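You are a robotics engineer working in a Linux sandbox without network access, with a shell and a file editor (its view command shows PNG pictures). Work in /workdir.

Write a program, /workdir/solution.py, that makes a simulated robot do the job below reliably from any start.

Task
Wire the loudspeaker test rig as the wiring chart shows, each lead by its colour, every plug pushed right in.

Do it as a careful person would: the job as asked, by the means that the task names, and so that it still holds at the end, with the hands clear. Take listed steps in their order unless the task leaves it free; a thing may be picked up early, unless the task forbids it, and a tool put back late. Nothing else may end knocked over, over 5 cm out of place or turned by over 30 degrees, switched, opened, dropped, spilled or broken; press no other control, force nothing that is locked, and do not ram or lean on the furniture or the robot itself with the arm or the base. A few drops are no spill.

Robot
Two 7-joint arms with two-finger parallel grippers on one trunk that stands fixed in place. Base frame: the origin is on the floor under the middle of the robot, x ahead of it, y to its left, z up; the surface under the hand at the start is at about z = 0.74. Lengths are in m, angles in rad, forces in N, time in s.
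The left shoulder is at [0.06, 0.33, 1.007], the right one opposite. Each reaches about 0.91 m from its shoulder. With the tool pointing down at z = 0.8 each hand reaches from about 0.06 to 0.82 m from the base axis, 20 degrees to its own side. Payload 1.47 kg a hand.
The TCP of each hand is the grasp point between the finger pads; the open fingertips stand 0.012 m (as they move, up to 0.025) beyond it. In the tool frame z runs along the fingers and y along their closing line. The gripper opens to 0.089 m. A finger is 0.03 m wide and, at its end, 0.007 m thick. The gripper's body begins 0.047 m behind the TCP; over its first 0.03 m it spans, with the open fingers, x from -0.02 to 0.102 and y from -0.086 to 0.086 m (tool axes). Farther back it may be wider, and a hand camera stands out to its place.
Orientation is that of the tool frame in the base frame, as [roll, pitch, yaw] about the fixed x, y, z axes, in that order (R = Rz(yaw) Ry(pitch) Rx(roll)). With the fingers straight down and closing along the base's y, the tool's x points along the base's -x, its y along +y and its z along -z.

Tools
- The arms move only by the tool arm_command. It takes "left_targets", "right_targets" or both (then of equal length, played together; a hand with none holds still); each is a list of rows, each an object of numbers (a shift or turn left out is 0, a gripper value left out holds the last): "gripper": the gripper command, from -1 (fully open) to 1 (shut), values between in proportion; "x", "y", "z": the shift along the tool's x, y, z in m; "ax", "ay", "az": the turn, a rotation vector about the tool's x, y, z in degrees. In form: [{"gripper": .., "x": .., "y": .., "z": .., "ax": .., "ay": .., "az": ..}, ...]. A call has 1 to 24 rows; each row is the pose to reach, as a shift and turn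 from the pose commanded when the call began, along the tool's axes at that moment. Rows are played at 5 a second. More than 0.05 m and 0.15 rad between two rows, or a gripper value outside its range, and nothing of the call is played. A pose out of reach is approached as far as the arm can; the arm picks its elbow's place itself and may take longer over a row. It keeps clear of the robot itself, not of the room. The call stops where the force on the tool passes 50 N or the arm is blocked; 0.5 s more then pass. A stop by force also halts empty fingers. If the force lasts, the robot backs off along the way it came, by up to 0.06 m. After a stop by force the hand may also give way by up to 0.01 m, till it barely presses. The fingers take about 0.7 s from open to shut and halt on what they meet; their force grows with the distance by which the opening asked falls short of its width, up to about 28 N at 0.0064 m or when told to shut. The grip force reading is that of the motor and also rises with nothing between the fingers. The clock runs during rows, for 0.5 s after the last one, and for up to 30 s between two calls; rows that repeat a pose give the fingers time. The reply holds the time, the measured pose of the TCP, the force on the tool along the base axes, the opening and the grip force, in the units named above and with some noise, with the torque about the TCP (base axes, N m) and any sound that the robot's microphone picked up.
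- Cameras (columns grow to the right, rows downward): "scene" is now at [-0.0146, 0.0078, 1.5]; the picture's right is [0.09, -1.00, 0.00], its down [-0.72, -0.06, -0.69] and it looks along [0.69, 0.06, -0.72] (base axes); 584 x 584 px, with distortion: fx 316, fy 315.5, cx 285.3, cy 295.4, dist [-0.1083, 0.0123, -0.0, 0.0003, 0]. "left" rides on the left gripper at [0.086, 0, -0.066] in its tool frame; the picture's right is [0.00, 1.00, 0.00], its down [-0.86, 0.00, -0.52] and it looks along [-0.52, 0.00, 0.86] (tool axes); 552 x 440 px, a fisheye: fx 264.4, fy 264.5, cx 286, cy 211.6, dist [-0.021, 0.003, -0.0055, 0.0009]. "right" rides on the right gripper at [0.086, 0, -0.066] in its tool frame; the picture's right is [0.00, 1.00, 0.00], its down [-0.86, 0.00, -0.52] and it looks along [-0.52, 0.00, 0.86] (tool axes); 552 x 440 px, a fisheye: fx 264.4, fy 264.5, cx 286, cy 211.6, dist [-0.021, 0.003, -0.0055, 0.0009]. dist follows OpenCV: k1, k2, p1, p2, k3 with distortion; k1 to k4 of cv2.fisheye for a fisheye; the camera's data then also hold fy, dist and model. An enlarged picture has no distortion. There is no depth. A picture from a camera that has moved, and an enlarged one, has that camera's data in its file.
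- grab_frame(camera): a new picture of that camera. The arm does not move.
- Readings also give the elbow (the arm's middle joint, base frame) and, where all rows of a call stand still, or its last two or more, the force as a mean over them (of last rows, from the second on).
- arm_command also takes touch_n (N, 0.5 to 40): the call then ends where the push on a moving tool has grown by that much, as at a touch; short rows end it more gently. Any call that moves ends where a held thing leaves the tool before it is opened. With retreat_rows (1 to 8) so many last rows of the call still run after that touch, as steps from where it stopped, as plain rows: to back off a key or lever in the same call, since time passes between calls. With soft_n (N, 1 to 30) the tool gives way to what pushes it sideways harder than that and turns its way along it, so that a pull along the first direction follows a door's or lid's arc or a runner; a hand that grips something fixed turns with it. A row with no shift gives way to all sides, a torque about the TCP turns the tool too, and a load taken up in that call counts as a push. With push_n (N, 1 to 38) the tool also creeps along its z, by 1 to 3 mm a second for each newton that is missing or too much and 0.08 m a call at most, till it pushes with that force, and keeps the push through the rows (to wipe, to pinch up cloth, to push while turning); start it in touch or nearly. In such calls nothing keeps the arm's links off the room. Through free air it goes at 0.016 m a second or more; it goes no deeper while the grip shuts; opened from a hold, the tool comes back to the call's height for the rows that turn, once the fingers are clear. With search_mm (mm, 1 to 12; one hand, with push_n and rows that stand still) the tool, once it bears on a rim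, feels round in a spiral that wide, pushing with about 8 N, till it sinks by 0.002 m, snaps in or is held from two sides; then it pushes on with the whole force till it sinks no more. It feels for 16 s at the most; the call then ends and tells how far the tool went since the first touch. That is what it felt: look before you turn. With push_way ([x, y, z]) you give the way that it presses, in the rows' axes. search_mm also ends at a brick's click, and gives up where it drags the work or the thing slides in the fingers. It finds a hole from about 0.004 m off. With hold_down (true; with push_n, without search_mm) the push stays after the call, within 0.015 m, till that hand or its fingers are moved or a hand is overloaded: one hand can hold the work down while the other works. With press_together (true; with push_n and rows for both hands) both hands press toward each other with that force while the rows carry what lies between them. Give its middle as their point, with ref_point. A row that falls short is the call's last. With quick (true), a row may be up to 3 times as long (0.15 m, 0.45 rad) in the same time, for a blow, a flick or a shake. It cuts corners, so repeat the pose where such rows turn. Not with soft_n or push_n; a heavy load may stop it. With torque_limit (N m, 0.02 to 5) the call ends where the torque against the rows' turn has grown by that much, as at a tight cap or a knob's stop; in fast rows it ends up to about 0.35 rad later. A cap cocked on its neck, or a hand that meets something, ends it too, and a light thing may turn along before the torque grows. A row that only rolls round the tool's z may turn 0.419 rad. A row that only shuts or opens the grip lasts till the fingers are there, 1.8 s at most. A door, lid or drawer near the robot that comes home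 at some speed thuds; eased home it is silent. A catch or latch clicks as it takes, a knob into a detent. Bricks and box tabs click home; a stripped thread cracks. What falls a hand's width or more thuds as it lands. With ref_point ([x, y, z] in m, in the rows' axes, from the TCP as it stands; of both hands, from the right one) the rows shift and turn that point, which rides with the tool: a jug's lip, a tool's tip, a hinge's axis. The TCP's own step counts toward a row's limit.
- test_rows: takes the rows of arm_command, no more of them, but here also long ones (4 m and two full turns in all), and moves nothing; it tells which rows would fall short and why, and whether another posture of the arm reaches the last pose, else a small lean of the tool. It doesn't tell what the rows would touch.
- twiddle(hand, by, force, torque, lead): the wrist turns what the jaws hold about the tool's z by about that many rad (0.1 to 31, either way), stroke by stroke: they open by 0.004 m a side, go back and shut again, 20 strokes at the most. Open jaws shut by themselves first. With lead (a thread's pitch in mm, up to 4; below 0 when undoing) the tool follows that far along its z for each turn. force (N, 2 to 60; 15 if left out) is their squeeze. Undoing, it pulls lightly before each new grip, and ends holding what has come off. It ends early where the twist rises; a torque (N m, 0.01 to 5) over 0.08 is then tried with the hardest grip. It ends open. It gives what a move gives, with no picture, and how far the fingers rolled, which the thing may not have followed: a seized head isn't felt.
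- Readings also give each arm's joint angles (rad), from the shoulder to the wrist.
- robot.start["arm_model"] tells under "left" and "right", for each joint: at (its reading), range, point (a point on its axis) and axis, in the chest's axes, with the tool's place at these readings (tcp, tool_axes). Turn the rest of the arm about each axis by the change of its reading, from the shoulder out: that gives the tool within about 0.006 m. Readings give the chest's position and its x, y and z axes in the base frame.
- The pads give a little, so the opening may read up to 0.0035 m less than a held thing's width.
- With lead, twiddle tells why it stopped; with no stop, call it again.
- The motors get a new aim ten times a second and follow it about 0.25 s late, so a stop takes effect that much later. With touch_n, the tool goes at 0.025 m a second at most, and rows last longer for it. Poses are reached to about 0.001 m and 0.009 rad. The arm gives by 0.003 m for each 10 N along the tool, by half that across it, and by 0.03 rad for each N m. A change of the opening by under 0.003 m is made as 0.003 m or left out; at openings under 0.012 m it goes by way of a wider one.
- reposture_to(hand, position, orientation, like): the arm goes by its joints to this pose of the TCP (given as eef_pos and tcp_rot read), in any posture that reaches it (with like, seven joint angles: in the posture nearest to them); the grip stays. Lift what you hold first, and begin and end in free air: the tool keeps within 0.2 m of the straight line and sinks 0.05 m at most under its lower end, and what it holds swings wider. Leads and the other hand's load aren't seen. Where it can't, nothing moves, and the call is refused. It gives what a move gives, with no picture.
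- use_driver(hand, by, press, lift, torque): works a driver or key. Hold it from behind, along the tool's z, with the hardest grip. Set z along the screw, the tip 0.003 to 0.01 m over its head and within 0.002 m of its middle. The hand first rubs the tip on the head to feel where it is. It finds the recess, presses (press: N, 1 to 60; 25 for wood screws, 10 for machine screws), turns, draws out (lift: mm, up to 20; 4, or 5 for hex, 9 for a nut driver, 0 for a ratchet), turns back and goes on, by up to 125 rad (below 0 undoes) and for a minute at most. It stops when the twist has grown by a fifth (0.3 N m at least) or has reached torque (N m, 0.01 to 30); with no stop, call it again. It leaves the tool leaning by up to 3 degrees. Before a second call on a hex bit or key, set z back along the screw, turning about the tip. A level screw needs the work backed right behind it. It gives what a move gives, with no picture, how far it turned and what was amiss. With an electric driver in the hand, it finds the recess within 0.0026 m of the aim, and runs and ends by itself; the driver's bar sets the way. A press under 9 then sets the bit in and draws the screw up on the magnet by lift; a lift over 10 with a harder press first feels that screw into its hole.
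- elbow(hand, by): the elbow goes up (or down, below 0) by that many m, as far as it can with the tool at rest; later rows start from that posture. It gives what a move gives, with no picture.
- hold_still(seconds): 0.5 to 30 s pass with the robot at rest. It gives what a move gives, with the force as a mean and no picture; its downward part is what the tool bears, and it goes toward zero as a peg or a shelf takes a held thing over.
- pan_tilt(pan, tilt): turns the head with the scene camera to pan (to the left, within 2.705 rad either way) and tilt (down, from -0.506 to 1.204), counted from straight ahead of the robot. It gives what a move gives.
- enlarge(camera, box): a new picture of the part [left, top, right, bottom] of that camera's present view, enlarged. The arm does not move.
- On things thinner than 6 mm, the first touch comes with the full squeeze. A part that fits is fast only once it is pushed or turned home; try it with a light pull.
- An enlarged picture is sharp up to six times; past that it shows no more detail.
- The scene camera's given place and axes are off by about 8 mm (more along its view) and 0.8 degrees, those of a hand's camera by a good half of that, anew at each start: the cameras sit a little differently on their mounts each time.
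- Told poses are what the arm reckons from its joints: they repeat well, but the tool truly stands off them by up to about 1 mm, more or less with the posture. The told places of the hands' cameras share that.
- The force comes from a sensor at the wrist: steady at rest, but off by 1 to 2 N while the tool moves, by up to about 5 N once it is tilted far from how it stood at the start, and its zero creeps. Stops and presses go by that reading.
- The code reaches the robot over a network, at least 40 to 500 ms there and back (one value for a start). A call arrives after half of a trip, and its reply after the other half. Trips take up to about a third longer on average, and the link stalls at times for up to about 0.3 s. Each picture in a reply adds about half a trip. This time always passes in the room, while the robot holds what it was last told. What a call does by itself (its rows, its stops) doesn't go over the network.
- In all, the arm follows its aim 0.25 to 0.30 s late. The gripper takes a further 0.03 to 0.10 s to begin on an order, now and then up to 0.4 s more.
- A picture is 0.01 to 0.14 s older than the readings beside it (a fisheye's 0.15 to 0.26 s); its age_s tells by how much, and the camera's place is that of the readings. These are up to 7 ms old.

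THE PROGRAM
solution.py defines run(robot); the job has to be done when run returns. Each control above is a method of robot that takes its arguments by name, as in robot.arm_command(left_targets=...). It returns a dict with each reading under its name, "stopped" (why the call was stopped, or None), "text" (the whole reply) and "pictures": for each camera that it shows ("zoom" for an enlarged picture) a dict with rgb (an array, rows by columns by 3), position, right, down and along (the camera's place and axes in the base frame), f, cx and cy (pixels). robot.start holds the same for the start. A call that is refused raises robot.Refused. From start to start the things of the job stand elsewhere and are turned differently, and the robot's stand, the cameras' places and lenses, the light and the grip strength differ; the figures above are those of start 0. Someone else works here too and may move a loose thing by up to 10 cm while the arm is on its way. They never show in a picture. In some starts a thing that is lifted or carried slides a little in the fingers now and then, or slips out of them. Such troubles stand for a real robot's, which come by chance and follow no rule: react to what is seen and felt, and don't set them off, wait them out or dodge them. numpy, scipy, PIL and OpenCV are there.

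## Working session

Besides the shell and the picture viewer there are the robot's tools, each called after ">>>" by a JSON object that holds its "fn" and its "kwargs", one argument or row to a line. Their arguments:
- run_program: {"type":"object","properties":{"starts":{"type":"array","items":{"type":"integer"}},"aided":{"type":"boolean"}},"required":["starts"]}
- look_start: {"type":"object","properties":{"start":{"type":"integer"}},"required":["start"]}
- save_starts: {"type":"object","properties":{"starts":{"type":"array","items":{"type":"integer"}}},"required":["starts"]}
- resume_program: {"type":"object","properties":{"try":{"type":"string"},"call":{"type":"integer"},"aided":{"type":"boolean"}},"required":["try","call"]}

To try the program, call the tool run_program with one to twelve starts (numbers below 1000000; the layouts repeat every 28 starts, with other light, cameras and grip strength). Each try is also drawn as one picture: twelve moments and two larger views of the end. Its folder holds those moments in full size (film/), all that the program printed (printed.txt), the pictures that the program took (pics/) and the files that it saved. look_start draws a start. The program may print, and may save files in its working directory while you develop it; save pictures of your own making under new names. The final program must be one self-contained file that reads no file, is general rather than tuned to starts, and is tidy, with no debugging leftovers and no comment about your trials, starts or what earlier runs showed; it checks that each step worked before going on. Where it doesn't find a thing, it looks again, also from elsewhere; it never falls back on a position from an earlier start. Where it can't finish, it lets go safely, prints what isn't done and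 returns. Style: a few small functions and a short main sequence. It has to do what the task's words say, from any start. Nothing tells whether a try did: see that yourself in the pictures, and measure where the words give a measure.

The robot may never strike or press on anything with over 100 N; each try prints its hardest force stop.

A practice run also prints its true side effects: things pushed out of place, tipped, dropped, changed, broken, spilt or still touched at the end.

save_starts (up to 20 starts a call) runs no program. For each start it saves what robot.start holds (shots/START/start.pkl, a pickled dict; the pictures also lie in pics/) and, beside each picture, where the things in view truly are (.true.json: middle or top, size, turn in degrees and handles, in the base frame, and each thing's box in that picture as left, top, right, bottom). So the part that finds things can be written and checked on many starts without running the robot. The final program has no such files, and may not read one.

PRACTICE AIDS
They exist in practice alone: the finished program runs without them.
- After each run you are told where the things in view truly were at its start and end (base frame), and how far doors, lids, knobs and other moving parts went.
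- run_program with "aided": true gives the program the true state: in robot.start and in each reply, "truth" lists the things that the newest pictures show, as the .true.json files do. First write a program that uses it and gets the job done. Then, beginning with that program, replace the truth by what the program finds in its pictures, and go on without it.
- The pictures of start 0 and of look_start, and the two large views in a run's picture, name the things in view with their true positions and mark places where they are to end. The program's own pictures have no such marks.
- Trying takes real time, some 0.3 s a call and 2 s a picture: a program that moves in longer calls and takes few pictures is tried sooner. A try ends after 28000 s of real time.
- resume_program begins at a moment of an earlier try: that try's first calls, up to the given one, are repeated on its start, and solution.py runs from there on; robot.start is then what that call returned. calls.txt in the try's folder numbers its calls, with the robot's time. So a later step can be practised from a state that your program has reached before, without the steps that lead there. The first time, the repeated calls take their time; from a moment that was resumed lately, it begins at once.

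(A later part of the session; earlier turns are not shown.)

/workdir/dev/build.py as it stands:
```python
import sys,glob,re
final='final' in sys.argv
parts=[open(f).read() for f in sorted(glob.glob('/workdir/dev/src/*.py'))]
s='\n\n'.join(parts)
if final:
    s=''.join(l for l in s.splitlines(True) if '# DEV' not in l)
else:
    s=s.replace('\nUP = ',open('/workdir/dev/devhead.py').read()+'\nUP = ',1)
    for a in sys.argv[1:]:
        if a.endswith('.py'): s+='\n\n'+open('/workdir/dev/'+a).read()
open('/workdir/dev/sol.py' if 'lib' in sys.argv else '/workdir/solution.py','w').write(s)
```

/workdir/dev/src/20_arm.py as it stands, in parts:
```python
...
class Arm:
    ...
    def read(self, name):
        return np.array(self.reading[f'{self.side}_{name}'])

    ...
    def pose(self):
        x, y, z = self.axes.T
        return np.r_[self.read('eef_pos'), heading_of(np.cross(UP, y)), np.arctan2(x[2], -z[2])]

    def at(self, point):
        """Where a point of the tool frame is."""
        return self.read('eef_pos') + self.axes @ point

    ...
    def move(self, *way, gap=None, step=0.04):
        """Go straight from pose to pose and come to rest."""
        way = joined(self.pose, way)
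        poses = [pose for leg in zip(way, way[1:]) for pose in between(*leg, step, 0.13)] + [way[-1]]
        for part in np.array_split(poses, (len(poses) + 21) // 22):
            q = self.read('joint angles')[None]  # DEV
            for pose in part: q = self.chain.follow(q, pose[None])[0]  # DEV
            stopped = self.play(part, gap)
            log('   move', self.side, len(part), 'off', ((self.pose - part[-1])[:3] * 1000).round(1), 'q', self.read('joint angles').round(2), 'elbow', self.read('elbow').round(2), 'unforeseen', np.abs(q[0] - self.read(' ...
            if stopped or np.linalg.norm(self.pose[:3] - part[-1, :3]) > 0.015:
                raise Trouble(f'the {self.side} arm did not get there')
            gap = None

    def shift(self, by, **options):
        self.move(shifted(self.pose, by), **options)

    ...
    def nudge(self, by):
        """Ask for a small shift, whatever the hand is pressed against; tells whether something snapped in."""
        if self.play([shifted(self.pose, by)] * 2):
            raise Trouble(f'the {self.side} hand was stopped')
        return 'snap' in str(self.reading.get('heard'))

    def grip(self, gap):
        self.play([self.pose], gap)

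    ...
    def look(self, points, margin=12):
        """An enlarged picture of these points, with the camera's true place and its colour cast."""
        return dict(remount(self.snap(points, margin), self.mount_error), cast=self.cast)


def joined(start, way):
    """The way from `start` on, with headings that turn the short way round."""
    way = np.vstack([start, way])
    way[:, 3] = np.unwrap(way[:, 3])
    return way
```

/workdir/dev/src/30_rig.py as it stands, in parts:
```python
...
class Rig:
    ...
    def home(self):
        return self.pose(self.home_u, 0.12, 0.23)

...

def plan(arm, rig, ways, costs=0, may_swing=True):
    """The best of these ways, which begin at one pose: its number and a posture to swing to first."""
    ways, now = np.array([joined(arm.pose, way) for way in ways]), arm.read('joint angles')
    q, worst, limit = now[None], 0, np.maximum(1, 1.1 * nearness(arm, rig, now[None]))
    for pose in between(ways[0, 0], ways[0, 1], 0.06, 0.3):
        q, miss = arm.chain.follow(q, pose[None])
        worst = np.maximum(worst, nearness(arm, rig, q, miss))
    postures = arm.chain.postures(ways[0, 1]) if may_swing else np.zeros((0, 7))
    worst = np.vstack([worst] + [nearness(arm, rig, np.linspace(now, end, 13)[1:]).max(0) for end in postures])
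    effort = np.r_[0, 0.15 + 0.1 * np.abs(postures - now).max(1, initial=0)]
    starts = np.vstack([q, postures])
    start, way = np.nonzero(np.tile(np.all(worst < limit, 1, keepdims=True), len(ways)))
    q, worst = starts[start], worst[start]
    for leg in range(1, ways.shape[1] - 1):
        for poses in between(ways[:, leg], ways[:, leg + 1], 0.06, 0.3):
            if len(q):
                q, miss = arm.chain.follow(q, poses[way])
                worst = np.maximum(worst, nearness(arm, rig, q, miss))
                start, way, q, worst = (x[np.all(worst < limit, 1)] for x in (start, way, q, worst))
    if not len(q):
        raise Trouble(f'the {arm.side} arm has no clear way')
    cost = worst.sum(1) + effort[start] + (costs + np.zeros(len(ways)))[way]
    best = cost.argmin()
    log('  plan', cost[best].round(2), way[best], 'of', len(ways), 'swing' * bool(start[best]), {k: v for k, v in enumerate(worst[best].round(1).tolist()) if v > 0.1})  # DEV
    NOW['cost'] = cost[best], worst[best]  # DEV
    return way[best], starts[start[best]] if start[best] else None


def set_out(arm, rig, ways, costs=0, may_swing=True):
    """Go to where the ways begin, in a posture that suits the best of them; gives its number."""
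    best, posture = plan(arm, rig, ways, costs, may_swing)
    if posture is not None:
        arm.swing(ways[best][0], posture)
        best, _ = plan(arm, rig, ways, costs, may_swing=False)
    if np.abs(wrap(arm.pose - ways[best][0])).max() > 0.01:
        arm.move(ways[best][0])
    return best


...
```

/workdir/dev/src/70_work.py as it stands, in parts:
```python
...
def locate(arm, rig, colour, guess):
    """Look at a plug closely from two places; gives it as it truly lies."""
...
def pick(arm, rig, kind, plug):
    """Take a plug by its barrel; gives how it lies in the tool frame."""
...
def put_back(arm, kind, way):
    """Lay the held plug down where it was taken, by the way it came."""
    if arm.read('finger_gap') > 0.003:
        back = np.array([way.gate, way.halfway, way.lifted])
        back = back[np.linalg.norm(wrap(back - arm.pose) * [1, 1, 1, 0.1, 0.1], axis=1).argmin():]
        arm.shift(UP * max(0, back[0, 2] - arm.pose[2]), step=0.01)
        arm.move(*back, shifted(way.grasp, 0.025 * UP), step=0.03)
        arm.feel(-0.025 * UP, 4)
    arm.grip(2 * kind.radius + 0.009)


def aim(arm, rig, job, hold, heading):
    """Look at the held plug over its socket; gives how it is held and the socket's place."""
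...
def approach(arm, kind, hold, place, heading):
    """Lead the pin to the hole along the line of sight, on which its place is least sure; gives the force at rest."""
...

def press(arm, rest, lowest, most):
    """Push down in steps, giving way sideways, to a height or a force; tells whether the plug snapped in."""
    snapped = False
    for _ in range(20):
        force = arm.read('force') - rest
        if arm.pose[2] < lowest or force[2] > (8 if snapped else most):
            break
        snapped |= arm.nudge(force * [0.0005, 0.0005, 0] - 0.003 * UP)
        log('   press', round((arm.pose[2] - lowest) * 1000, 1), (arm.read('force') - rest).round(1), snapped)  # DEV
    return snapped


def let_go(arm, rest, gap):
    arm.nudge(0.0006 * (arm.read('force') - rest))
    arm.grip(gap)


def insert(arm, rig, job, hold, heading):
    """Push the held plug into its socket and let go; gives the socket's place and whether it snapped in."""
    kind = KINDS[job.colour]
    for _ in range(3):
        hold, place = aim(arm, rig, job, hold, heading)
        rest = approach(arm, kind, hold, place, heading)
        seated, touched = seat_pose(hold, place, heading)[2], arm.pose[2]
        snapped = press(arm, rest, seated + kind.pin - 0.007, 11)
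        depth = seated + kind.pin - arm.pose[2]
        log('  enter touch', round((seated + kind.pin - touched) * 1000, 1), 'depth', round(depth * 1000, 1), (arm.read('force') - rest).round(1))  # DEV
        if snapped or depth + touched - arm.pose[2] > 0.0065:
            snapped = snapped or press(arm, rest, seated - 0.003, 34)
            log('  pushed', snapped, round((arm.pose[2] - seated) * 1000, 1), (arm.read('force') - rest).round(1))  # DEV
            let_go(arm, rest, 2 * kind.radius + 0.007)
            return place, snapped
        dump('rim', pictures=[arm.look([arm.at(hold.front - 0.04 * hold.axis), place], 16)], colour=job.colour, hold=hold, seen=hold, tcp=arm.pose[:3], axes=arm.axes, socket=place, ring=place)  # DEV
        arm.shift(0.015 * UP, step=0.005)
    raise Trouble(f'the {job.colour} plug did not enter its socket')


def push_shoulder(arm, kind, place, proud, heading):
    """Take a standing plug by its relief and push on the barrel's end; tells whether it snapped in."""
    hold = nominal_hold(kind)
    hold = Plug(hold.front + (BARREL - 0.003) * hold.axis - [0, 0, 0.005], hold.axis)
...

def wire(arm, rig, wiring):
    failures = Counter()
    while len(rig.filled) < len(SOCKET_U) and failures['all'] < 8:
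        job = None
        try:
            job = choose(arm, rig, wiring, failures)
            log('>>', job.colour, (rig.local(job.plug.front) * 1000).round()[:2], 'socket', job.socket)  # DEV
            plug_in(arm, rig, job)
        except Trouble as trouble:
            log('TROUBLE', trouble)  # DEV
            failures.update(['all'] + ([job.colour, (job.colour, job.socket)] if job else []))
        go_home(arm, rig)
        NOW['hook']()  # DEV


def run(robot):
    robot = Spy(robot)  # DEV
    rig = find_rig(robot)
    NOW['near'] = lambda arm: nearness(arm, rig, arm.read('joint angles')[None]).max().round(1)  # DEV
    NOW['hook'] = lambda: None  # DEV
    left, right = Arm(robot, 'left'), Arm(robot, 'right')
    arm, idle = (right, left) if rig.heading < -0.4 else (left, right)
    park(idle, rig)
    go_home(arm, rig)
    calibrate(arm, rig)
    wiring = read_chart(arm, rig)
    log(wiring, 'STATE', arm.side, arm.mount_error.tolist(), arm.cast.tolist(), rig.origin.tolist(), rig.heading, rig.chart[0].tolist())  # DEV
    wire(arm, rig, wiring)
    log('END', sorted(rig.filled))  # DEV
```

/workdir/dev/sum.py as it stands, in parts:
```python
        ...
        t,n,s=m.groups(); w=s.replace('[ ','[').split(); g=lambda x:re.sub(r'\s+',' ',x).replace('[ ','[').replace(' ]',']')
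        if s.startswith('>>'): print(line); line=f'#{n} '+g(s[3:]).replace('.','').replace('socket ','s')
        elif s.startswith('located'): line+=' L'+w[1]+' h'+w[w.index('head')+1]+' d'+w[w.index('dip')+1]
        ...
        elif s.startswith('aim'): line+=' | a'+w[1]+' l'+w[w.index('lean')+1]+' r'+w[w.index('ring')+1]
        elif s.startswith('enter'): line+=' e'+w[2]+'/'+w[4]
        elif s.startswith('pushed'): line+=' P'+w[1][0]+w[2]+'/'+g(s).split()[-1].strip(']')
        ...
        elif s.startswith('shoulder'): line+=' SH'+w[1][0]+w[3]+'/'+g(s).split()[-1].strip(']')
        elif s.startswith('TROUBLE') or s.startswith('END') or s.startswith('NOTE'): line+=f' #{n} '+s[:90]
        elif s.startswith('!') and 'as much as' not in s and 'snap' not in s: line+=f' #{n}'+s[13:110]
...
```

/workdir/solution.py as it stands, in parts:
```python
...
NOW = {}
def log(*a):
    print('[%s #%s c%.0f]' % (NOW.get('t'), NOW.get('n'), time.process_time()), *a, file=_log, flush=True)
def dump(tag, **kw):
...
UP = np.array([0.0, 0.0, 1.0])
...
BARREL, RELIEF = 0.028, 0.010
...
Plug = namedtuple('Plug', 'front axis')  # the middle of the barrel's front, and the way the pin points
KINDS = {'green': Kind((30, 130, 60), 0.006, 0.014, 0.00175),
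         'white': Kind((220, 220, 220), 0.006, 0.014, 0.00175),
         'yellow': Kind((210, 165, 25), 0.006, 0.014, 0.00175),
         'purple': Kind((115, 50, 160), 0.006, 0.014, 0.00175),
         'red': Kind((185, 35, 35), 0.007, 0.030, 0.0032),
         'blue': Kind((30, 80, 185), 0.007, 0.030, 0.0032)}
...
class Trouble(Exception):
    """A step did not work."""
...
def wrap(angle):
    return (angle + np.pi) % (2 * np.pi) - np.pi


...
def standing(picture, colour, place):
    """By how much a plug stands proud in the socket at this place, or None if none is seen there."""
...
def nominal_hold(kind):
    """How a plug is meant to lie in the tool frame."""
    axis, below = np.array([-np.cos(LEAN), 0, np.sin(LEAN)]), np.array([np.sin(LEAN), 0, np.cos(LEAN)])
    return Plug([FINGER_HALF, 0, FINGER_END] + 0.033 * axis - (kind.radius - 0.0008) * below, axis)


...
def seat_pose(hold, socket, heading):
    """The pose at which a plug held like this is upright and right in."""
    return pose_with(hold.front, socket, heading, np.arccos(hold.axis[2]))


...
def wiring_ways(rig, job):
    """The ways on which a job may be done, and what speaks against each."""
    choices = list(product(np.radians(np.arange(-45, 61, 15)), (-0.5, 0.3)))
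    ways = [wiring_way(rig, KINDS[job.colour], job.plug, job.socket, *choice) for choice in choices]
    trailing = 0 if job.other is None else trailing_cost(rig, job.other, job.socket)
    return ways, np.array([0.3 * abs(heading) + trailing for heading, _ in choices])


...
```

```bash
cd /workdir/dev; python3 - <<'E'
p='src/70_work.py'; s=open(p).read()
a=s.index("def press("); b=s.index("def wire(")
s=s[:a]+'''def press(arm, rest, lowest, most):
    """Push down in steps, giving way sideways, to a height or a force; tells whether the plug snapped in."""
    snapped = False
    for _ in range(20):
        force = arm.read('force') - rest
        if arm.pose[2] < lowest or force[2] > most:
            break
        snapped |= arm.nudge(force * [0.0005, 0.0005, 0] - np.clip((most - force[2]) / 4000, 0.003, 0.005) * UP)
        log('   press', round((arm.pose[2] - lowest) * 1000, 1), (arm.read('force') - rest).round(1), snapped)  # DEV
    return snapped


def let_go(arm, rest, gap):
    arm.nudge(0.0006 * (arm.read('force') - rest))
    arm.grip(gap)


def insert(arm, rig, job, hold, heading):
    """Push the held plug into its socket as far as it goes easily and let go; gives the place of its front."""
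    kind = KINDS[job.colour]
    for _ in range(3):
        hold, place = aim(arm, rig, job, hold, heading)
        rest = approach(arm, kind, hold, place, heading)
        seated, touched = seat_pose(hold, place, heading)[2], arm.pose[2]
        snapped = press(arm, rest, seated + 0.002, 11)
        proud = arm.pose[2] - seated
        log('  enter touch', round((seated + kind.pin - touched) * 1000, 1), 'depth', round((kind.pin - proud) * 1000, 1), snapped, (arm.read('force') - rest).round(1))  # DEV
        if snapped or kind.pin - proud + touched - arm.pose[2] > 0.0065:
            let_go(arm, rest, 0.021)
            return place + max(proud, 0) * UP
        dump('rim', pictures=[arm.look([arm.at(hold.front - 0.04 * hold.axis), place], 16)], colour=job.colour, hold=hold, seen=hold, tcp=arm.pose[:3], axes=arm.axes, socket=place, ring=place)  # DEV
        arm.shift(0.015 * UP, step=0.005)
    raise Trouble(f'the {job.colour} plug did not enter its socket')


def push_home(arm, rig, job, front, heading):
    """Take a standing plug by its relief and push firmly on the barrel's end; gives how proud it then stands."""
    kind = KINDS[job.colour]
    hold = nominal_hold(kind)
    hold = Plug(hold.front + (BARREL - 0.003) * hold.axis - [0, 0, 0.005], hold.axis)
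    for lift in np.arange(0.003, kind.pin + 0.005, 0.006):
        arm.move(seat_pose(hold, front + lift * UP, heading), gap=0.021, step=0.015)
        rest = arm.read('force')
        arm.grip(0)
        log('   relief', round(lift * 1000), arm.read('finger_gap'), (arm.read('force') - rest).round(1))  # DEV
        if arm.read('finger_gap') < 0.0095:
            break
        arm.grip(0.021)
    seated, gap = seat_pose(hold, np.r_[front[:2], rig.origin[2]], heading)[2], arm.read('finger_gap')
    snapped = gap > 0.0045 and press(arm, rest, seated - 0.007, 32)
    force, proud = (arm.read('force') - rest)[2], arm.pose[2] - seated
    log('  shoulder', snapped, gap, round(proud * 1000, 1), (arm.read('force') - rest).round(1))  # DEV
    let_go(arm, rest, 0.021)
    return proud if force > 25 else None


def plug_in(arm, rig, job):
    """Take the job's plug to its socket, from home and back there."""
    kind, job = KINDS[job.colour], job._replace(plug=locate(arm, rig, job.colour, job.plug))
    ways, costs = wiring_ways(rig, job)
    way = ways[set_out(arm, rig, [way[1:] for way in ways], costs, may_swing=False, leeway=1.6)]
    log('  way heading', round(np.degrees(way.seat[3] - rig.home[3])), 'bend', round(way.halfway[3] - way.seat[3], 1))  # DEV
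    try:
        hold = pick(arm, rig, kind, job.plug)
        arm.move(way.lifted, way.towed, way.halfway, way.gate, step=0.03)
        front = insert(arm, rig, job, hold, way.seat[3])
    except Trouble as trouble:
        log('NOTE', trouble, arm.read('finger_gap'))  # DEV
        front = rig.sockets[job.socket] + kind.pin / 2 * UP
        if arm.read('finger_gap') > 0.003 or np.linalg.norm(arm.pose[:3] - front) > 0.05:
            put_back(arm, kind, way)
            raise
        arm.grip(0.021)
    proud = push_home(arm, rig, job, front, way.seat[3])
    arm.move(way.away, step=0.02)
    standing(arm.look([rig.sockets[job.socket], rig.sockets[job.socket] + 0.05 * UP], 16), job.colour, np.r_[front[:2], rig.origin[2]])  # DEV
    log('  truth', [round(t['centre'][2] * 1000 - (798 if kind.pin < 0.02 else 790), 1) for t in NOW['truth'] or [] if t['name'].startswith(job.colour + ' plug') and np.linalg.norm((t['centre'] - front)[:2]) < 0.015])  # DEV
    arm.move(way.risen, way.end)
    if proud is None:
        raise Trouble(f'the {job.colour} plug does not stand in its socket')
    rig.filled.add(job.socket)


'''+s[b:]
s=s.replace("""'socket', job.socket)  # DEV""","""'socket', job.socket, 'tow', (job.tow @ rig.axes * 1000).round(), 'trail', NOW.get('trail', {}).get(id(job.tow)) if job.tow.any() or len([s for s in wiring[job.colour] if s not in rig.filled]) > 1 else '')  # DEV""")
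s=s.replace("""    log('END', sorted(rig.filled))  # DEV""","""    log('END', sorted(rig.filled))  # DEV
    for u in 0.12, 0.33:  # DEV
        with suppress(Trouble):  # DEV
            set_out(arm, rig, [[rig.home, rig.pose(u, 0.17, 0.14, 0, 0.9)]]); arm.move(rig.pose(u, 0.17, 0.14, 0, 0.9))  # DEV
            dump('end', pictures=[arm.look(rig.at([[u - 0.15, 0, 0], [u + 0.15, 0, 0.12]]), 0)]); arm.move(rig.home)  # DEV""")
s=s.replace("""        back = np.array([way.gate, way.halfway, way.lifted])
        back = back[np.linalg.norm(wrap(back - arm.pose) * [1, 1, 1, 0.1, 0.1], axis=1).argmin():]""","""        back = np.array([way.gate, way.halfway, way.towed, way.lifted])
        back = back[np.linalg.norm(wrap(back - arm.pose) * [1, 1, 1, 0.1, 0.1], axis=1).argmin():]""")
open(p,'w').write(s)
p='src/30_rig.py'; s=open(p).read()
s=s.replace("def plan(arm, rig, ways, costs=0, may_swing=True):","def plan(arm, rig, ways, costs, may_swing, leeway):")
s=s.replace("np.maximum(1, 1.1 * nearness","np.maximum(leeway, 1.1 * nearness")
s=s.replace("def set_out(arm, rig, ways, costs=0, may_swing=True):","def set_out(arm, rig, ways, costs=0, may_swing=True, leeway=1.0):")
s=s.replace("plan(arm, rig, ways, costs, may_swing)\n","plan(arm, rig, ways, costs, may_swing, leeway)\n").replace("plan(arm, rig, ways, costs, may_swing=False)","plan(arm, rig, ways, costs, False, 1.2 * leeway)")
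open(p,'w').write(s)
p='src/20_arm.py'; s=open(p).read()
print(s.count("way = joined(self.pose, way)"))
open(p,'w').write(s)
p='sum.py'; s=open(p).read()
s=s.replace("""line+=' e'+w[2]+'/'+w[4]""","""line+=' e'+w[2]+'/'+w[4]+w[5][0]""")
s=s.replace("""        elif s.startswith('TROUBLE')""","""        elif s.startswith('truth'): line+=' T'+s[6:].strip('[]')
        elif s.startswith('relief') and w[1]!='3': line+=' R'+w[1]
        elif s.startswith('TROUBLE')""")
s=s.replace(""".replace('socket ','s')""",""".replace('socket ','s').replace(' tow [0 0 0]','').replace(' trail ','>').replace('-0 ','0 ').rstrip('>')""")
open(p,'w').write(s)
E
python3 build.py; python3 build.py lib; python3 t15.py 017_start3 | tail -3; python3 -m pyflakes ../solution.py 2>&1 | head
```

```text
1
   yellow [ 21. 207.] s 3 tow [0. 0. 0.] trail [345. 174.] cost 26.9 2s
   blue [ 45. 237.] s 7 tow [0. 0. 0.] trail [432. 228.] cost 27.7 2s
   purple [ 25. 269.] s 4 tow [0. 0. 0.] trail [339. 215.] cost 28.9 1s
python3.13: No module named pyflakes
```

>>> {"fn": "run_program", "kwargs": {
  "starts": [3,4,11,5,8,12,20,9,23,13],
  "aided": true
}}

```text
start 3: the program ran to its end; ended at 769 s after 570 calls; force stops 0; side effects: none; picture: runs/018_start3/film.png
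truly, at the start (base frame, m): green lead middle [0.47, 0.12, 0.743]; green plug middle [0.277, 0.117, 0.746], turned -92.0 degrees; green plug middle [0.663, 0.125, 0.746], turned 93.0 degrees; white lead middle [0.521, 0.155, 0.743]; white plug middle [0.328, 0.147, 0.746], turned -90.0 degrees; white plug middle [0.714, 0.164, 0.746], turned 95.0 degrees; red lead middle [0.547, 0.195, 0.743]; red plug middle [0.346, 0.195, 0.747], turned -93.0 degrees; red plug middle [0.748, 0.195, 0.747], turned 92.0 degrees; yellow lead middle [0.523, 0.225, 0.743]; yellow plug middle [0.33, 0.225, 0.746], turned 102.0 degrees; blue lead middle [0.547, 0.255, 0.743]; blue plug middle [0.346, 0.255, 0.747], turned -94.0 degrees; blue plug middle [0.748, 0.255, 0.747], turned 93.0 degrees; purple lead middle [0.527, 0.286, 0.743]; purple plug middle [0.334, 0.286, 0.746], turned 102.0 degrees
truly, at the end (base frame, m): green lead middle [0.42, -0.018, 0.876]; green plug middle [0.33, 0.017, 0.798], turned 166.0 degrees; green plug middle [0.528, 0.017, 0.798], turned 82.0 degrees; white lead middle [0.356, -0.012, 0.89]; white plug middle [0.296, 0.017, 0.798], turned -112.0 degrees; white plug middle [0.395, 0.017, 0.798], turned 154.0 degrees; red lead middle [0.7, -0.019, 0.886]; red plug middle [0.63, 0.017, 0.79], turned -72.0 degrees; red plug middle [0.763, 0.017, 0.79], turned 82.0 degrees; yellow lead middle [0.561, -0.004, 0.863]; yellow plug middle [0.429, 0.017, 0.798], turned -102.0 degrees; yellow plug middle [0.695, 0.017, 0.798], turned 108.0 degrees; blue lead middle [0.675, -0.011, 0.89]; blue plug middle [0.596, 0.017, 0.79], turned -88.0 degrees; blue plug middle [0.729, 0.017, 0.79], turned 116.0 degrees; purple lead middle [0.542, -0.026, 0.868]

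start 4: the program ran to its end; ended at 782 s after 566 calls; force stops 0; side effects: none; picture: runs/018_start4/film.png
truly, at the start (base frame, m): green lead middle [0.579, 0.124, 0.743]; green plug middle [0.387, 0.116, 0.746], turned -90.0 degrees; green plug middle [0.772, 0.134, 0.746], turned 95.0 degrees; white lead middle [0.523, 0.165, 0.743]; white plug middle [0.33, 0.165, 0.746], turned -93.0 degrees; white plug middle [0.716, 0.166, 0.746], turned 92.0 degrees; red lead middle [0.547, 0.195, 0.743]; red plug middle [0.346, 0.195, 0.747], turned -93.0 degrees; red plug middle [0.748, 0.196, 0.747], turned 92.0 degrees; yellow lead middle [0.523, 0.225, 0.743]; yellow plug middle [0.33, 0.225, 0.746], turned 102.0 degrees; yellow plug middle [0.716, 0.225, 0.746], turned 96.0 degrees; blue lead middle [0.547, 0.255, 0.743]; blue plug middle [0.346, 0.255, 0.747], turned -94.0 degrees; blue plug middle [0.748, 0.255, 0.747], turned 93.0 degrees; purple lead middle [0.523, 0.285, 0.743]
truly, at the end (base frame, m): green lead middle [0.425, -0.029, 0.856]; green plug middle [0.33, 0.017, 0.798], turned -121.0 degrees; green plug middle [0.528, 0.017, 0.798], turned 67.0 degrees; white lead middle [0.354, -0.02, 0.885]; white plug middle [0.296, 0.017, 0.798], turned -104.0 degrees; white plug middle [0.395, 0.017, 0.798], turned 125.0 degrees; red lead middle [0.697, -0.023, 0.883]; red plug middle [0.63, 0.017, 0.79], turned -90.0 degrees; red plug middle [0.763, 0.017, 0.79], turned 70.0 degrees; yellow lead middle [0.562, -0.007, 0.862]; yellow plug middle [0.429, 0.017, 0.798], turned -100.0 degrees; yellow plug middle [0.695, 0.017, 0.798], turned 109.0 degrees; blue lead middle [0.673, -0.011, 0.891]; blue plug middle [0.596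, 0.017, 0.79], turned -87.0 degrees; blue plug middle [0.729, 0.017, 0.79], turned 111.0 degrees; purple lead middle [0.535, -0.032, 0.861]

start 11: the program crashed; ended at 400 s after 263 calls; force stops 0; side effects: rig red lead is still touched; picture: runs/018_start11/film.png
truly, at the start (base frame, m): green lead middle [0.613, 0.219, 0.743]; green plug middle [0.42, 0.226, 0.746], turned -94.0 degrees; green plug middle [0.806, 0.214, 0.746], turned 90.0 degrees; white lead middle [0.534, 0.244, 0.743]; white plug middle [0.341, 0.228, 0.746], turned -88.0 degrees; white plug middle [0.726, 0.261, 0.746], turned 97.0 degrees; red lead middle [0.597, 0.295, 0.743]; red plug middle [0.396, 0.295, 0.747], turned -93.0 degrees; red plug middle [0.798, 0.295, 0.747], turned 92.0 degrees; yellow lead middle [0.573, 0.325, 0.743]; yellow plug middle [0.38, 0.325, 0.746], turned 102.0 degrees; yellow plug middle [0.766, 0.325, 0.746], turned 95.0 degrees; blue lead middle [0.628, 0.355, 0.743]; blue plug middle [0.427, 0.354, 0.747], turned -93.0 degrees; blue plug middle [0.829, 0.357, 0.747], turned 93.0 degrees; purple lead middle [0.573, 0.385, 0.743]
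truly, at the end (base frame, m): green lead middle [0.491, 0.107, 0.83]; green plug middle [0.38, 0.117, 0.798], turned -71.0 degrees; green plug middle [0.578, 0.117, 0.798], turned 109.0 degrees; white lead middle [0.396, 0.065, 0.87]; white plug middle [0.346, 0.117, 0.8], turned -120.0 degrees; white plug middle [0.445, 0.117, 0.798], turned 55.0 degrees; red lead middle [0.747, 0.152, 0.808]; red plug middle [0.68, 0.117, 0.79], turned -90.0 degrees; red plug middle [0.794, 0.312, 0.747], turned -1.0 degrees; yellow lead middle [0.573, 0.325, 0.743]; yellow plug middle [0.38, 0.325, 0.746], turned 104.0 degrees; yellow plug middle [0.766, 0.325, 0.746], turned 97.0 degrees; blue lead middle [0.628, 0.355, 0.743]; blue plug middle [0.427, 0.354, 0.747], turned -93.0 degrees; blue plug middle [0.829, 0.357, 0.747], turned 93.0 degrees; purple lead middle [0.573, 0.385, 0.743]
Traceback (most recent call last):
  File "solution.py", line 1173, in run
    wire(arm, rig, wiring)
    ~~~~^^^^^^^^^^^^^^^^^^
  File "solution.py", line 1157, in wire
    go_home(arm, rig)
    ~~~~~~~^^^^^^^^^^
  File "solution.py", line 462, in go_home
    arm.move(ways[set_out(arm, rig, ways, np.arange(3), may_swing=False)][1])
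                  ~~~~~~~^^^^^^^^^^^^^^^^^^^^^^^^^^^^^^^^^^^^^^^^^^^^^^^
  File "solution.py", line 436, in set_out
    best, posture = plan(arm, rig, ways, costs, may_swing, leeway)
                    ~~~~^^^^^^^^^^^^^^^^^^^^^^^^^^^^^^^^^^^^^^^^^^
  File "solution.py", line 426, in plan
    raise Trouble(f'the {arm.side} arm has no clear way')
<run_path>.Trouble: the left arm has no clear way

start 5: the program ran to its end; ended at 977 s after 573 calls; force stops 0; side effects: none; picture: runs/018_start5/film.png
truly, at the start (base frame, m): green lead middle [0.608, 0.081, 0.743]; green plug middle [0.415, 0.077, 0.746], turned -91.0 degrees; green plug middle [0.801, 0.086, 0.746], turned 93.0 degrees; white lead middle [0.475, 0.107, 0.743]; white plug middle [0.282, 0.1, 0.746], turned -90.0 degrees; white plug middle [0.668, 0.116, 0.746], turned 92.0 degrees; red lead middle [0.584, 0.143, 0.743]; red plug middle [0.383, 0.144, 0.747], turned -94.0 degrees; red plug middle [0.785, 0.142, 0.747], turned 92.0 degrees; yellow lead middle [0.523, 0.175, 0.743]; yellow plug middle [0.33, 0.175, 0.746], turned 102.0 degrees; yellow plug middle [0.716, 0.175, 0.746], turned 96.0 degrees; blue lead middle [0.547, 0.205, 0.743]; blue plug middle [0.346, 0.205, 0.747], turned -94.0 degrees; blue plug middle [0.748, 0.205, 0.747], turned 93.0 degrees; purple lead middle [0.523, 0.235, 0.743]
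truly, at the end (base frame, m): green lead middle [0.436, -0.059, 0.884]; green plug middle [0.33, -0.033, 0.798], turned -105.0 degrees; green plug middle [0.528, -0.033, 0.798], turned 140.0 degrees; white lead middle [0.352, -0.037, 0.807]; white plug middle [0.296, -0.033, 0.798], turned -117.0 degrees; white plug middle [0.395, -0.033, 0.798], turned 81.0 degrees; red lead middle [0.676, 0.0, 0.795]; red plug middle [0.63, -0.033, 0.79], turned -89.0 degrees; red plug middle [0.765, 0.131, 0.747], turned -50.0 degrees; yellow lead middle [0.559, -0.042, 0.847]; yellow plug middle [0.429, -0.033, 0.798], turned -100.0 degrees; yellow plug middle [0.695, -0.033, 0.798], turned 101.0 degrees; blue lead middle [0.673, -0.063, 0.889]; blue plug middle [0.596, -0.033, 0.79], turned -91.0 degrees; blue plug middle [0.729, -0.033, 0.79], turned 113.0 degrees; purple lead middle [0.555, -0.03, 0.833]

start 8: the program ran to its end; ended at 986 s after 615 calls; force stops 0; side effects: none; picture: runs/018_start8/film.png
truly, at the start (base frame, m): green lead middle [0.473, 0.072, 0.743]; green plug middle [0.28, 0.062, 0.746], turned -90.0 degrees; green plug middle [0.665, 0.083, 0.746], turned 95.0 degrees; white lead middle [0.523, 0.114, 0.743]; white plug middle [0.33, 0.114, 0.746], turned 90.0 degrees; white plug middle [0.716, 0.115, 0.746], turned -91.0 degrees; red lead middle [0.538, 0.148, 0.743]; red plug middle [0.337, 0.15, 0.747], turned -92.0 degrees; red plug middle [0.739, 0.146, 0.747], turned 91.0 degrees; yellow lead middle [0.461, 0.186, 0.744]; yellow plug middle [0.268, 0.192, 0.746], turned 89.0 degrees; yellow plug middle [0.653, 0.173, 0.746], turned -94.0 degrees; blue lead middle [0.553, 0.185, 0.743]; blue plug middle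 [0.367, 0.12, 0.751], turned -114.0 degrees; blue plug middle [0.751, 0.19, 0.747], turned 89.0 degrees; purple lead middle [0.455, 0.224, 0.743]
truly, at the end (base frame, m): green lead middle [0.415, -0.075, 0.864]; green plug middle [0.33, -0.033, 0.798], turned 165.0 degrees; green plug middle [0.528, -0.033, 0.798], turned 83.0 degrees; white lead middle [0.369, -0.078, 0.858]; white plug middle [0.296, -0.033, 0.798], turned -100.0 degrees; white plug middle [0.395, -0.032, 0.798], turned 137.0 degrees; red lead middle [0.682, -0.062, 0.889]; red plug middle [0.63, -0.033, 0.79], turned -150.0 degrees; red plug middle [0.763, -0.033, 0.79], turned 105.0 degrees; yellow lead middle [0.566, -0.051, 0.862]; yellow plug middle [0.429, -0.033, 0.798], turned -91.0 degrees; yellow plug middle [0.694, -0.033, 0.798], turned 120.0 degrees; blue lead middle [0.694, -0.041, 0.839]; blue plug middle [0.596, -0.033, 0.79], turned -88.0 degrees; blue plug middle [0.729, -0.033, 0.79], turned 127.0 degrees; purple lead middle [0.486, -0.064, 0.881]

start 12: the program ran to its end; ended at 738 s after 550 calls; force stops 0; side effects: none; picture: runs/018_start12/film.png
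truly, at the start (base frame, m): green lead middle [0.607, 0.082, 0.743]; green plug middle [0.414, 0.081, 0.746], turned -92.0 degrees; green plug middle [0.8, 0.084, 0.746], turned 92.0 degrees; white lead middle [0.524, 0.097, 0.743]; white plug middle [0.331, 0.088, 0.746], turned -90.0 degrees; white plug middle [0.717, 0.107, 0.746], turned 95.0 degrees; red lead middle [0.6, 0.14, 0.743]; red plug middle [0.399, 0.132, 0.747], turned -91.0 degrees; red plug middle [0.801, 0.149, 0.747], turned 95.0 degrees; yellow lead middle [0.523, 0.175, 0.743]; yellow plug middle [0.33, 0.175, 0.746], turned 102.0 degrees; yellow plug middle [0.716, 0.175, 0.746], turned 96.0 degrees; blue lead middle [0.481, 0.215, 0.743]; blue plug middle [0.28, 0.223, 0.747], turned -95.0 degrees; blue plug middle [0.682, 0.208, 0.747], turned 90.0 degrees; purple lead middle [0.637, 0.251, 0.743]
truly, at the end (base frame, m): green lead middle [0.433, -0.071, 0.876]; green plug middle [0.33, -0.033, 0.798], turned -106.0 degrees; green plug middle [0.528, -0.033, 0.798], turned 134.0 degrees; white lead middle [0.347, -0.083, 0.871]; white plug middle [0.296, -0.033, 0.798], turned -122.0 degrees; white plug middle [0.395, -0.033, 0.798], turned 86.0 degrees; red lead middle [0.678, 0.014, 0.788]; red plug middle [0.63, -0.033, 0.79], turned -75.0 degrees; red plug middle [0.79, 0.132, 0.747], turned -62.0 degrees; yellow lead middle [0.562, -0.046, 0.856]; yellow plug middle [0.429, -0.033, 0.798], turned -104.0 degrees; yellow plug middle [0.695, -0.033, 0.798], turned 102.0 degrees; blue lead middle [0.675, -0.064, 0.888]; blue plug middle [0.596, -0.033, 0.79], turned -88.0 degrees; blue plug middle [0.729, -0.033, 0.79], turned 108.0 degrees; purple lead middle [0.553, -0.034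, 0.84]

start 20: the program ran to its end; ended at 815 s after 553 calls; force stops 0; side effects: none; picture: runs/018_start20/film.png
truly, at the start (base frame, m): green lead middle [0.605, 0.222, 0.743]; green plug middle [0.416, 0.187, 0.748], turned -78.0 degrees; green plug middle [0.796, 0.252, 0.746], turned 98.0 degrees; white lead middle [0.513, 0.248, 0.743]; white plug middle [0.321, 0.242, 0.746], turned -91.0 degrees; white plug middle [0.707, 0.254, 0.746], turned 94.0 degrees; red lead middle [0.547, 0.292, 0.743]; red plug middle [0.346, 0.293, 0.747], turned -93.0 degrees; red plug middle [0.748, 0.291, 0.747], turned 92.0 degrees; yellow lead middle [0.523, 0.325, 0.743]; yellow plug middle [0.33, 0.325, 0.746], turned 102.0 degrees; yellow plug middle [0.716, 0.325, 0.746], turned 95.0 degrees; blue lead middle [0.547, 0.355, 0.743]; blue plug middle [0.346, 0.355, 0.747], turned -94.0 degrees; blue plug middle [0.748, 0.355, 0.747], turned 93.0 degrees; purple lead middle [0.536, 0.39, 0.743]
truly, at the end (base frame, m): green lead middle [0.407, 0.111, 0.84]; green plug middle [0.528, 0.117, 0.798], turned -151.0 degrees; green plug middle [0.33, 0.117, 0.798], turned 78.0 degrees; white lead middle [0.347, 0.065, 0.869]; white plug middle [0.296, 0.117, 0.802], turned -118.0 degrees; white plug middle [0.395, 0.117, 0.798], turned 54.0 degrees; red lead middle [0.697, 0.077, 0.883]; red plug middle [0.63, 0.117, 0.79], turned -90.0 degrees; red plug middle [0.763, 0.117, 0.79], turned 75.0 degrees; yellow lead middle [0.563, 0.093, 0.861]; yellow plug middle [0.429, 0.117, 0.798], turned -102.0 degrees; yellow plug middle [0.695, 0.117, 0.798], turned 105.0 degrees; blue lead middle [0.673, 0.09, 0.891]; blue plug middle [0.596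, 0.117, 0.79], turned -86.0 degrees; blue plug middle [0.729, 0.117, 0.79], turned 113.0 degrees; purple lead middle [0.534, 0.069, 0.854]

start 9: the program ran to its end; ended at 893 s after 636 calls; force stops 0; side effects: none; picture: runs/018_start9/film.png
truly, at the start (base frame, m): green lead middle [0.636, 0.23, 0.744]; green plug middle [0.451, 0.275, 0.746], turned -106.0 degrees; green plug middle [0.828, 0.219, 0.746], turned 89.0 degrees; white lead middle [0.534, 0.234, 0.743]; white plug middle [0.342, 0.223, 0.746], turned -98.0 degrees; white plug middle [0.727, 0.249, 0.746], turned 95.0 degrees; red lead middle [0.631, 0.279, 0.743]; red plug middle [0.431, 0.293, 0.747], turned -96.0 degrees; red plug middle [0.832, 0.266, 0.747], turned 88.0 degrees; yellow lead middle [0.573, 0.325, 0.743]; yellow plug middle [0.38, 0.325, 0.746], turned 102.0 degrees; yellow plug middle [0.766, 0.325, 0.746], turned 95.0 degrees; blue lead middle [0.597, 0.355, 0.743]; blue plug middle [0.396, 0.355, 0.747], turned -94.0 degrees; blue plug middle [0.798, 0.355, 0.747], turned 93.0 degrees; purple lead middle [0.573, 0.385, 0.743]
truly, at the end (base frame, m): green lead middle [0.486, 0.104, 0.822]; green plug middle [0.38, 0.117, 0.798], turned -44.0 degrees; green plug middle [0.578, 0.117, 0.798], turned 108.0 degrees; white lead middle [0.406, 0.104, 0.815]; white plug middle [0.346, 0.117, 0.798], turned -106.0 degrees; white plug middle [0.458, 0.123, 0.796], turned 54.0 degrees; red lead middle [0.714, 0.136, 0.791]; red plug middle [0.68, 0.117, 0.79], turned -86.0 degrees; red plug middle [0.799, 0.267, 0.747], turned -48.0 degrees; yellow lead middle [0.611, 0.089, 0.861]; yellow plug middle [0.479, 0.117, 0.798], turned -101.0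 degrees; yellow plug middle [0.745, 0.117, 0.798], turned 65.0 degrees; blue lead middle [0.722, 0.089, 0.891]; blue plug middle [0.646, 0.117, 0.79], turned -88.0 degrees; blue plug middle [0.779, 0.117, 0.79], turned 117.0 degrees; purple lead middle [0.581, 0.068, 0.856]

start 23: the program ran to its end; ended at 970 s after 558 calls; force stops 0; side effects: none; picture: runs/018_start23/film.png
truly, at the start (base frame, m): green lead middle [0.529, 0.151, 0.746]; green plug middle [0.339, 0.186, 0.746], turned -97.0 degrees; green plug middle [0.72, 0.144, 0.746], turned 92.0 degrees; white lead middle [0.618, 0.147, 0.744]; white plug middle [0.43, 0.159, 0.746], turned 70.0 degrees; white plug middle [0.807, 0.178, 0.746], turned -84.0 degrees; red lead middle [0.597, 0.248, 0.743]; red plug middle [0.396, 0.235, 0.747], turned -89.0 degrees; red plug middle [0.797, 0.261, 0.747], turned 96.0 degrees; yellow lead middle [0.523, 0.275, 0.743]; yellow plug middle [0.33, 0.275, 0.746], turned 102.0 degrees; yellow plug middle [0.716, 0.275, 0.746], turned 95.0 degrees; blue lead middle [0.547, 0.305, 0.743]; blue plug middle [0.346, 0.305, 0.747], turned -94.0 degrees; blue plug middle [0.748, 0.305, 0.747], turned 93.0 degrees; purple lead middle [0.523, 0.335, 0.743]
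truly, at the end (base frame, m): green lead middle [0.41, 0.028, 0.834]; green plug middle [0.33, 0.067, 0.798], turned 177.0 degrees; green plug middle [0.528, 0.067, 0.798], turned 31.0 degrees; white lead middle [0.367, 0.054, 0.891]; white plug middle [0.296, 0.067, 0.798], turned -102.0 degrees; white plug middle [0.395, 0.067, 0.798], turned 80.0 degrees; red lead middle [0.686, 0.011, 0.853]; red plug middle [0.63, 0.067, 0.79], turned -137.0 degrees; red plug middle [0.763, 0.067, 0.79], turned 122.0 degrees; yellow lead middle [0.561, 0.035, 0.854]; yellow plug middle [0.429, 0.067, 0.798], turned -101.0 degrees; yellow plug middle [0.695, 0.067, 0.798], turned 108.0 degrees; blue lead middle [0.672, 0.038, 0.89]; blue plug middle [0.596, 0.067, 0.79], turned -90.0 degrees; blue plug middle [0.729, 0.067, 0.79], turned 115.0 degrees; purple lead middle [0.55, 0.034, 0.851]

start 13: the program crashed; ended at 878 s after 486 calls; force stops 0; side effects: none; picture: runs/018_start13/film.png
truly, at the start (base frame, m): green lead middle [0.535, 0.124, 0.743]; green plug middle [0.342, 0.135, 0.746], turned -96.0 degrees; green plug middle [0.727, 0.115, 0.746], turned 89.0 degrees; white lead middle [0.523, 0.164, 0.743]; white plug middle [0.33, 0.165, 0.746], turned -93.0 degrees; white plug middle [0.716, 0.165, 0.746], turned 92.0 degrees; red lead middle [0.547, 0.195, 0.743]; red plug middle [0.346, 0.195, 0.747], turned -93.0 degrees; red plug middle [0.748, 0.195, 0.747], turned 92.0 degrees; yellow lead middle [0.523, 0.225, 0.743]; yellow plug middle [0.33, 0.225, 0.746], turned 103.0 degrees; yellow plug middle [0.716, 0.225, 0.746], turned 97.0 degrees; blue lead middle [0.625, 0.29, 0.744]; blue plug middle [0.429, 0.248, 0.747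], turned -83.0 degrees; blue plug middle [0.822, 0.323, 0.747], turned 91.0 degrees; purple lead middle [0.523, 0.284, 0.743]
truly, at the end (base frame, m): green lead middle [0.421, -0.016, 0.877]; green plug middle [0.33, 0.017, 0.798], turned 179.0 degrees; green plug middle [0.528, 0.017, 0.798], turned 98.0 degrees; white lead middle [0.355, -0.018, 0.887]; white plug middle [0.296, 0.017, 0.798], turned -105.0 degrees; white plug middle [0.395, 0.017, 0.798], turned 134.0 degrees; red lead middle [0.68, -0.025, 0.878]; red plug middle [0.63, 0.017, 0.79], turned -154.0 degrees; red plug middle [0.763, 0.017, 0.79], turned 108.0 degrees; yellow lead middle [0.562, 0.001, 0.862]; yellow plug middle [0.429, 0.017, 0.798], turned -104.0 degrees; yellow plug middle [0.695, 0.017, 0.798], turned 110.0 degrees; blue lead middle [0.675, 0.11, 0.796]; blue plug middle [0.596, 0.017, 0.79], turned -96.0 degrees; blue plug middle [0.713, 0.29, 0.748], turned 165.0 degrees; purple lead middle [0.523, 0.278, 0.743]
Traceback (most recent call last):
  File "solution.py", line 1173, in run
    wire(arm, rig, wiring)
    ~~~~^^^^^^^^^^^^^^^^^^
  File "solution.py", line 1157, in wire
    go_home(arm, rig)
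    ~~~~~~~^^^^^^^^^^
  File "solution.py", line 462, in go_home
    arm.move(ways[set_out(arm, rig, ways, np.arange(3), may_swing=False)][1])
                  ~~~~~~~^^^^^^^^^^^^^^^^^^^^^^^^^^^^^^^^^^^^^^^^^^^^^^^
  File "solution.py", line 436, in set_out
    best, posture = plan(arm, rig, ways, costs, may_swing, leeway)
                    ~~~~^^^^^^^^^^^^^^^^^^^^^^^^^^^^^^^^^^^^^^^^^^
  File "solution.py", line 426, in plan
    raise Trouble(f'the {arm.side} arm has no clear way')
<run_path>.Trouble: the left arm has no clear way
```

```bash
cd /workdir/dev; for s in 3 11 5 9; do python3 sum.py "018_start$s" | cut -c1-330; done
```

```text
== 018_start3

#29 green [379 107] s5 tow [-80 0 0]>[-25 97] L0.66 h1 d0 H-15 | a0.77 l12.2 r0.96 e5.2/10.3F SHT-1.4/32.4 S-0.6/0.73 T0.0
#72 green [-51 102] s1 L0.69 h166 d0 H-30 | a0.71 l12.9 r0.95 e4.1/10.3F SHT-1.5/36.7 S-1.4/0.55 T0.0
#115 white [21 129] s0 tow [-80 40 0]>[246 122] L0.68 h-178 d2 H-15 | a0.73 l12.7 r0.97 e4.5/11.4F SHT-1.1/34.2 S-0.6/0.52 T0.0
#156 white [263 139] s2 L0.7 h36 d7 H-15 | a0.71 l12.2 r0.9 e3.8/8.3F SHT-1.2/35. S-0.4/0.59 T0.0
#195 red [45 177] s8>[447 177] L0.69 h180 d0 H15 | a0.85 l11.6 r0.94 e6.4/14.5F SHT-1.7/34.2 S0.0/0.72 T0.0
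#244 red [451 179] s11 L0.66 h50 d-1 H15 | a0.78 l11.7 r0.95 e6.5/29.2F SHT-1.5/33.9 S-0.6/0.53 T0.0
#296 yellow [21 207] s3>[345 174] L0.74 h-180 d0 H-15 | a0.72 l12.1 r0.92 e4.1/11.4F SHT-1.4/37.7 S-0.8/0.72 T0.0
#338 yellow [339 171] s9 L0.67 h33 d-2 H15 | a0.77 l11.9 r0.88 e2.4/9.6F SHT-1.3/33.3 S0.8/0.56 T0.0
#383 blue [43 239] s7>[431 229] L0.68 h180 d0 H0 | a0.85 l11.9 r0.95 e5.9/19.8F SHT-1.3/36.6 S-0.2/0.72 T0.0
#432 blue [406 213] s10 L0.69 h105 d0 H15 | a0.77 l12.1 r0.94 e1.6/19.5F SHT-1.7/34.1 S-0.2/0.72 T0.0
#482 purple [25 269] s4 tow [40 0 0]>[345 209] L0.67 h-180 d0 H-15 | a0.77 l12.5 r0.87 e4.1/10.1F SHT-1.2/33.4 S-0.6/0.71 T0.0
#524 purple [352 212] s6 L0.61 h69 d-1 H0 | a0.76 l11.5 r0.97 e4.6/12.0F SHT-1.2/33.5 S-0.8/0.74 T #564 END [0, 1, 2, 3, 4, 5, 6, 7, 8, 9, 10, 11]
== 018_start11

#27 white [-15 108] s0 tow [-39 72 80]>[241 131] L0.67 h-176 d3 H-30 | a0.73 l12.5 r0.96 e6.3/12.9F SHT-0.9/32.9 S2.0/0.72 T2.0
#67 white [219 120] s2 L0.66 h10 d1 H-15 DOWN3.8 DOWN2.6 | a0.67 l13.1 r0.84 e2.2/14.0T SHF-1.3/35.1 S0.2/0.51 T0.0
#115 green [471 97] s5>[69 110] L0.58 h-2 d0 H15 | a0.78 l12.6 r0.97 e3.8/8.2F SHT-1.3/34.3 S-1.2/0.73 T0.0
#158 green [35 115] s1 L0.68 h178 d0 H-15 | a0.75 l12.8 r0.95 e4.2/10.2F SHT-1.4/35.3 S-0.8/0.6 T0.0
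#198 red [45 177] s8>[447 177] L0.68 h180 d0 H0 | a0.82 l11.6 r0.67 e6.3/30.7T SHF-1.2/34.4 S0.0/0.75 T0.0
#249 red [445 177] s11 L0.65 h53 d-1 H45 #259 {'left hand out of reach, approached as far as the arm can': 'row 9 (row 9: the arm is stretched #259(near 0.4 dq 0.49) #259 NOTE the left arm did not get there 0.014 #261(near 0.1 dq 1.09) #263 TROUBLE the left arm did not get there
== 018_start5
 #2(near 1.8 dq 0.0)
#27 white [-25 130] s0 tow [-78 64 0]>[236 140] L0.7 h-178 d2 H-30 | a0.72 l12.4 r0.96 e4.9/13.4F SHT-2.0/35.6 S-0.4/0.52 T0.0
#68 white [222 134] s2 L0.7 h15 d3 H-15 DOWN2.5 DOWN2.9 DOWN3.2 #86 NOTE something lies in the way of the fingers 0.0187 #90 TROUBLE something lies in the way of the fingers
#96 white [229 134] s2 L0.67 h16 d4 H-15 | a0.64 l13.8 r0.91 e5.0/12.1F SHT-1.9/37.2 S-0.2/0.58 T0.0
#139 green [105 114] s1 tow [-118 163 0]>[277 128] L0.69 h174 d0 H-15 | a0.67 l12.6 r0.97 e4.4/9.2F SHT-1.7/32.8 S-1.0/0.55 T0.0
#181 green [285 141] s5 L0.57 h38 d8 H-15 | a0.78 l12.0 r0.97 e2.0/10.2F SHT-1.6/32.3 S-1.2/0.59 T0.0
#222 red [81 177] s8>[480 174] L0.7 h180 d0 H0 | a0.84 l11.7 r0.62 e3.1/20.7F SHT-1.5/32.1 S-1.0/0.78 T0.0
#271 yellow [21 207] s3>[345 174] L0.72 h-180 d0 H-15 | a0.76 l12.0 r0.91 e1.9/9.6F SHT-1.8/35.5 S-1.0/0.62 T0.0
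#313 yellow [339 171] s9 L0.66 h34 d-1 H15 | a0.65 l12.2 r0.93 e3.3/11.2F SHT-1.6/35.5 S0.0/0.74 T0.0
#360 blue [43 239] s7>[431 229] L0.69 h-180 d0 H0 | a0.83 l12.2 r0.57 e5.2/18.9F SHT-1.7/33.6 S-0.6/0.64 T0.0
#409 blue [406 213] s10 L0.69 h102 d-1 H15 | a0.76 l11.4 r0.78 e3.8/25.1F SHT-1.6/35.3 S-0.6/0.72 T0.0
#461 purple [21 267] s4>[338 215] L0.66 h180 d0 H-15 | a0.71 l13.1 r0.93 e2.0/13.0T SHF-2.0/37.6 S-0.4/0.5 T
#503 purple [360 220] s6 L0.64 h66 d-1 H0 | a0.78 l12.3 r0.93 e2.6/11.2F SHT-1.5/35.3 S-1.0/0.54 T #547 TROUBLE no plug was found within reach #550 TROUBLE no plug was found within reach #553 TROUBLE no plug was found within reach #556 TROUBLE no plug was found within reach #559 TROUBLE no plug was found within reach #562 TROUBL
== 018_start9

#28 yellow [21 207] s3 tow [-40 40 80]>[316 198] L0.75 h-180 d-1 H-15 | a0.75 l11.9 r0.89 e4.3/11.5F SHT-1.1/35.9 S0.0/0.64 T0.0
#70 yellow [297 181] s9 L0.67 h35 d0 H15 | a0.64 l16.0 r0.93 e6.7/12.7F SHT-1.5/35.1 S-0.4/0.62 T0.0
#115 green [493 101] s5>[98 159] L0.58 h-2 d1 H15 | a0.76 l12.1 r0.97 e4.2/10.7F SHT-1.4/34.9 S-0.6/0.74 T0.0
#158 green [75 161] s1 L0.62 h151 d1 H-15 DOWN7.1 | a0.73 l12.1 r0.96 e4.5/10.6F SHT-1.3/39.2 S-0.2/0.71 T0.0
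#202 white [-15 105] s0 tow [-40 80 80]>[245 123] L0.64 h-178 d2 H-15 | a0.76 l12.2 r0.94 e4.7/11.7F SHT-1.1/37.6 S-0.4/0.52 T0.0
#243 white [227 112] s2 L0.62 h10 d2 H-15 | a0.6 l6.3 r0.59 #260 {'stopped': 'stopped in row 2 (left hand): the held thing left the tool; the commanded pose is n #260 NOTE the left hand was stopped 0.0 SHF9.8/-0.2 S-1.6/0.33 T-2.0 #268 TROUBLE the white plug does not stand in its socket
#272 red [77 184] s8 tow [-39 88 0]>[424 159] L0.7 h172 d0 H0 | a0.83 l12.2 r0.69 e3.5/19.1F SHT-0.9/34.9 S-0.8/0.63 T0.0
#327 white [179 -42] s2 L0.19 h-112 d-26 #331 TROUBLE the white plug is not where it was
#341 blue [43 237] s7>[431 229] L0.7 h-180 d-1 H0 | a0.84 l11.7 r0.66 e4.5/21.7F SHT-0.9/34.4 S-0.6/0.67 T0.0
#399 blue [404 213] s10 L0.7 h101 d0 H15 | a0.77 l11.7 r0.8 e6.7/21.5F SHT-1.2/33.4 S0.4/0.51 T0.0
#459 purple [21 267] s4>[338 215] L0.69 h180 d0 H-15 | a0.77 l11.1 r0.63 e4.3/12.4F SHT-0.3/34.5 S1.0/0.68 T
#501 purple [330 217] s6 L0.57 h77 d1 H0 | a0.76 l12.0 r0.97 e4.5/14.7F SHT-1.3/35.8 S-1.0/0.73 T #549 TROUBLE no plug was found within reach
#562 white [-83 -18] s2 L0.23 h-168 d23 #566 TROUBLE the white plug is not where it was #571 TROUBLE no plug was found within reach
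#584 white [-83 -18] s2 L0.23 h-169 d23 #588 TROUBLE the white plug is not where it was
#603 white [-83 -18] s2 L0.23 h-167 d22 #607 TROUBLE the white plug is not where it was
#623 white [-83 -18] s2 L0.22 h-167 d21 #627 TROUBLE the white plug is not where it was #629 END [0, 1, 3, 4, 5, 6, 7, 8, 9, 10]
```

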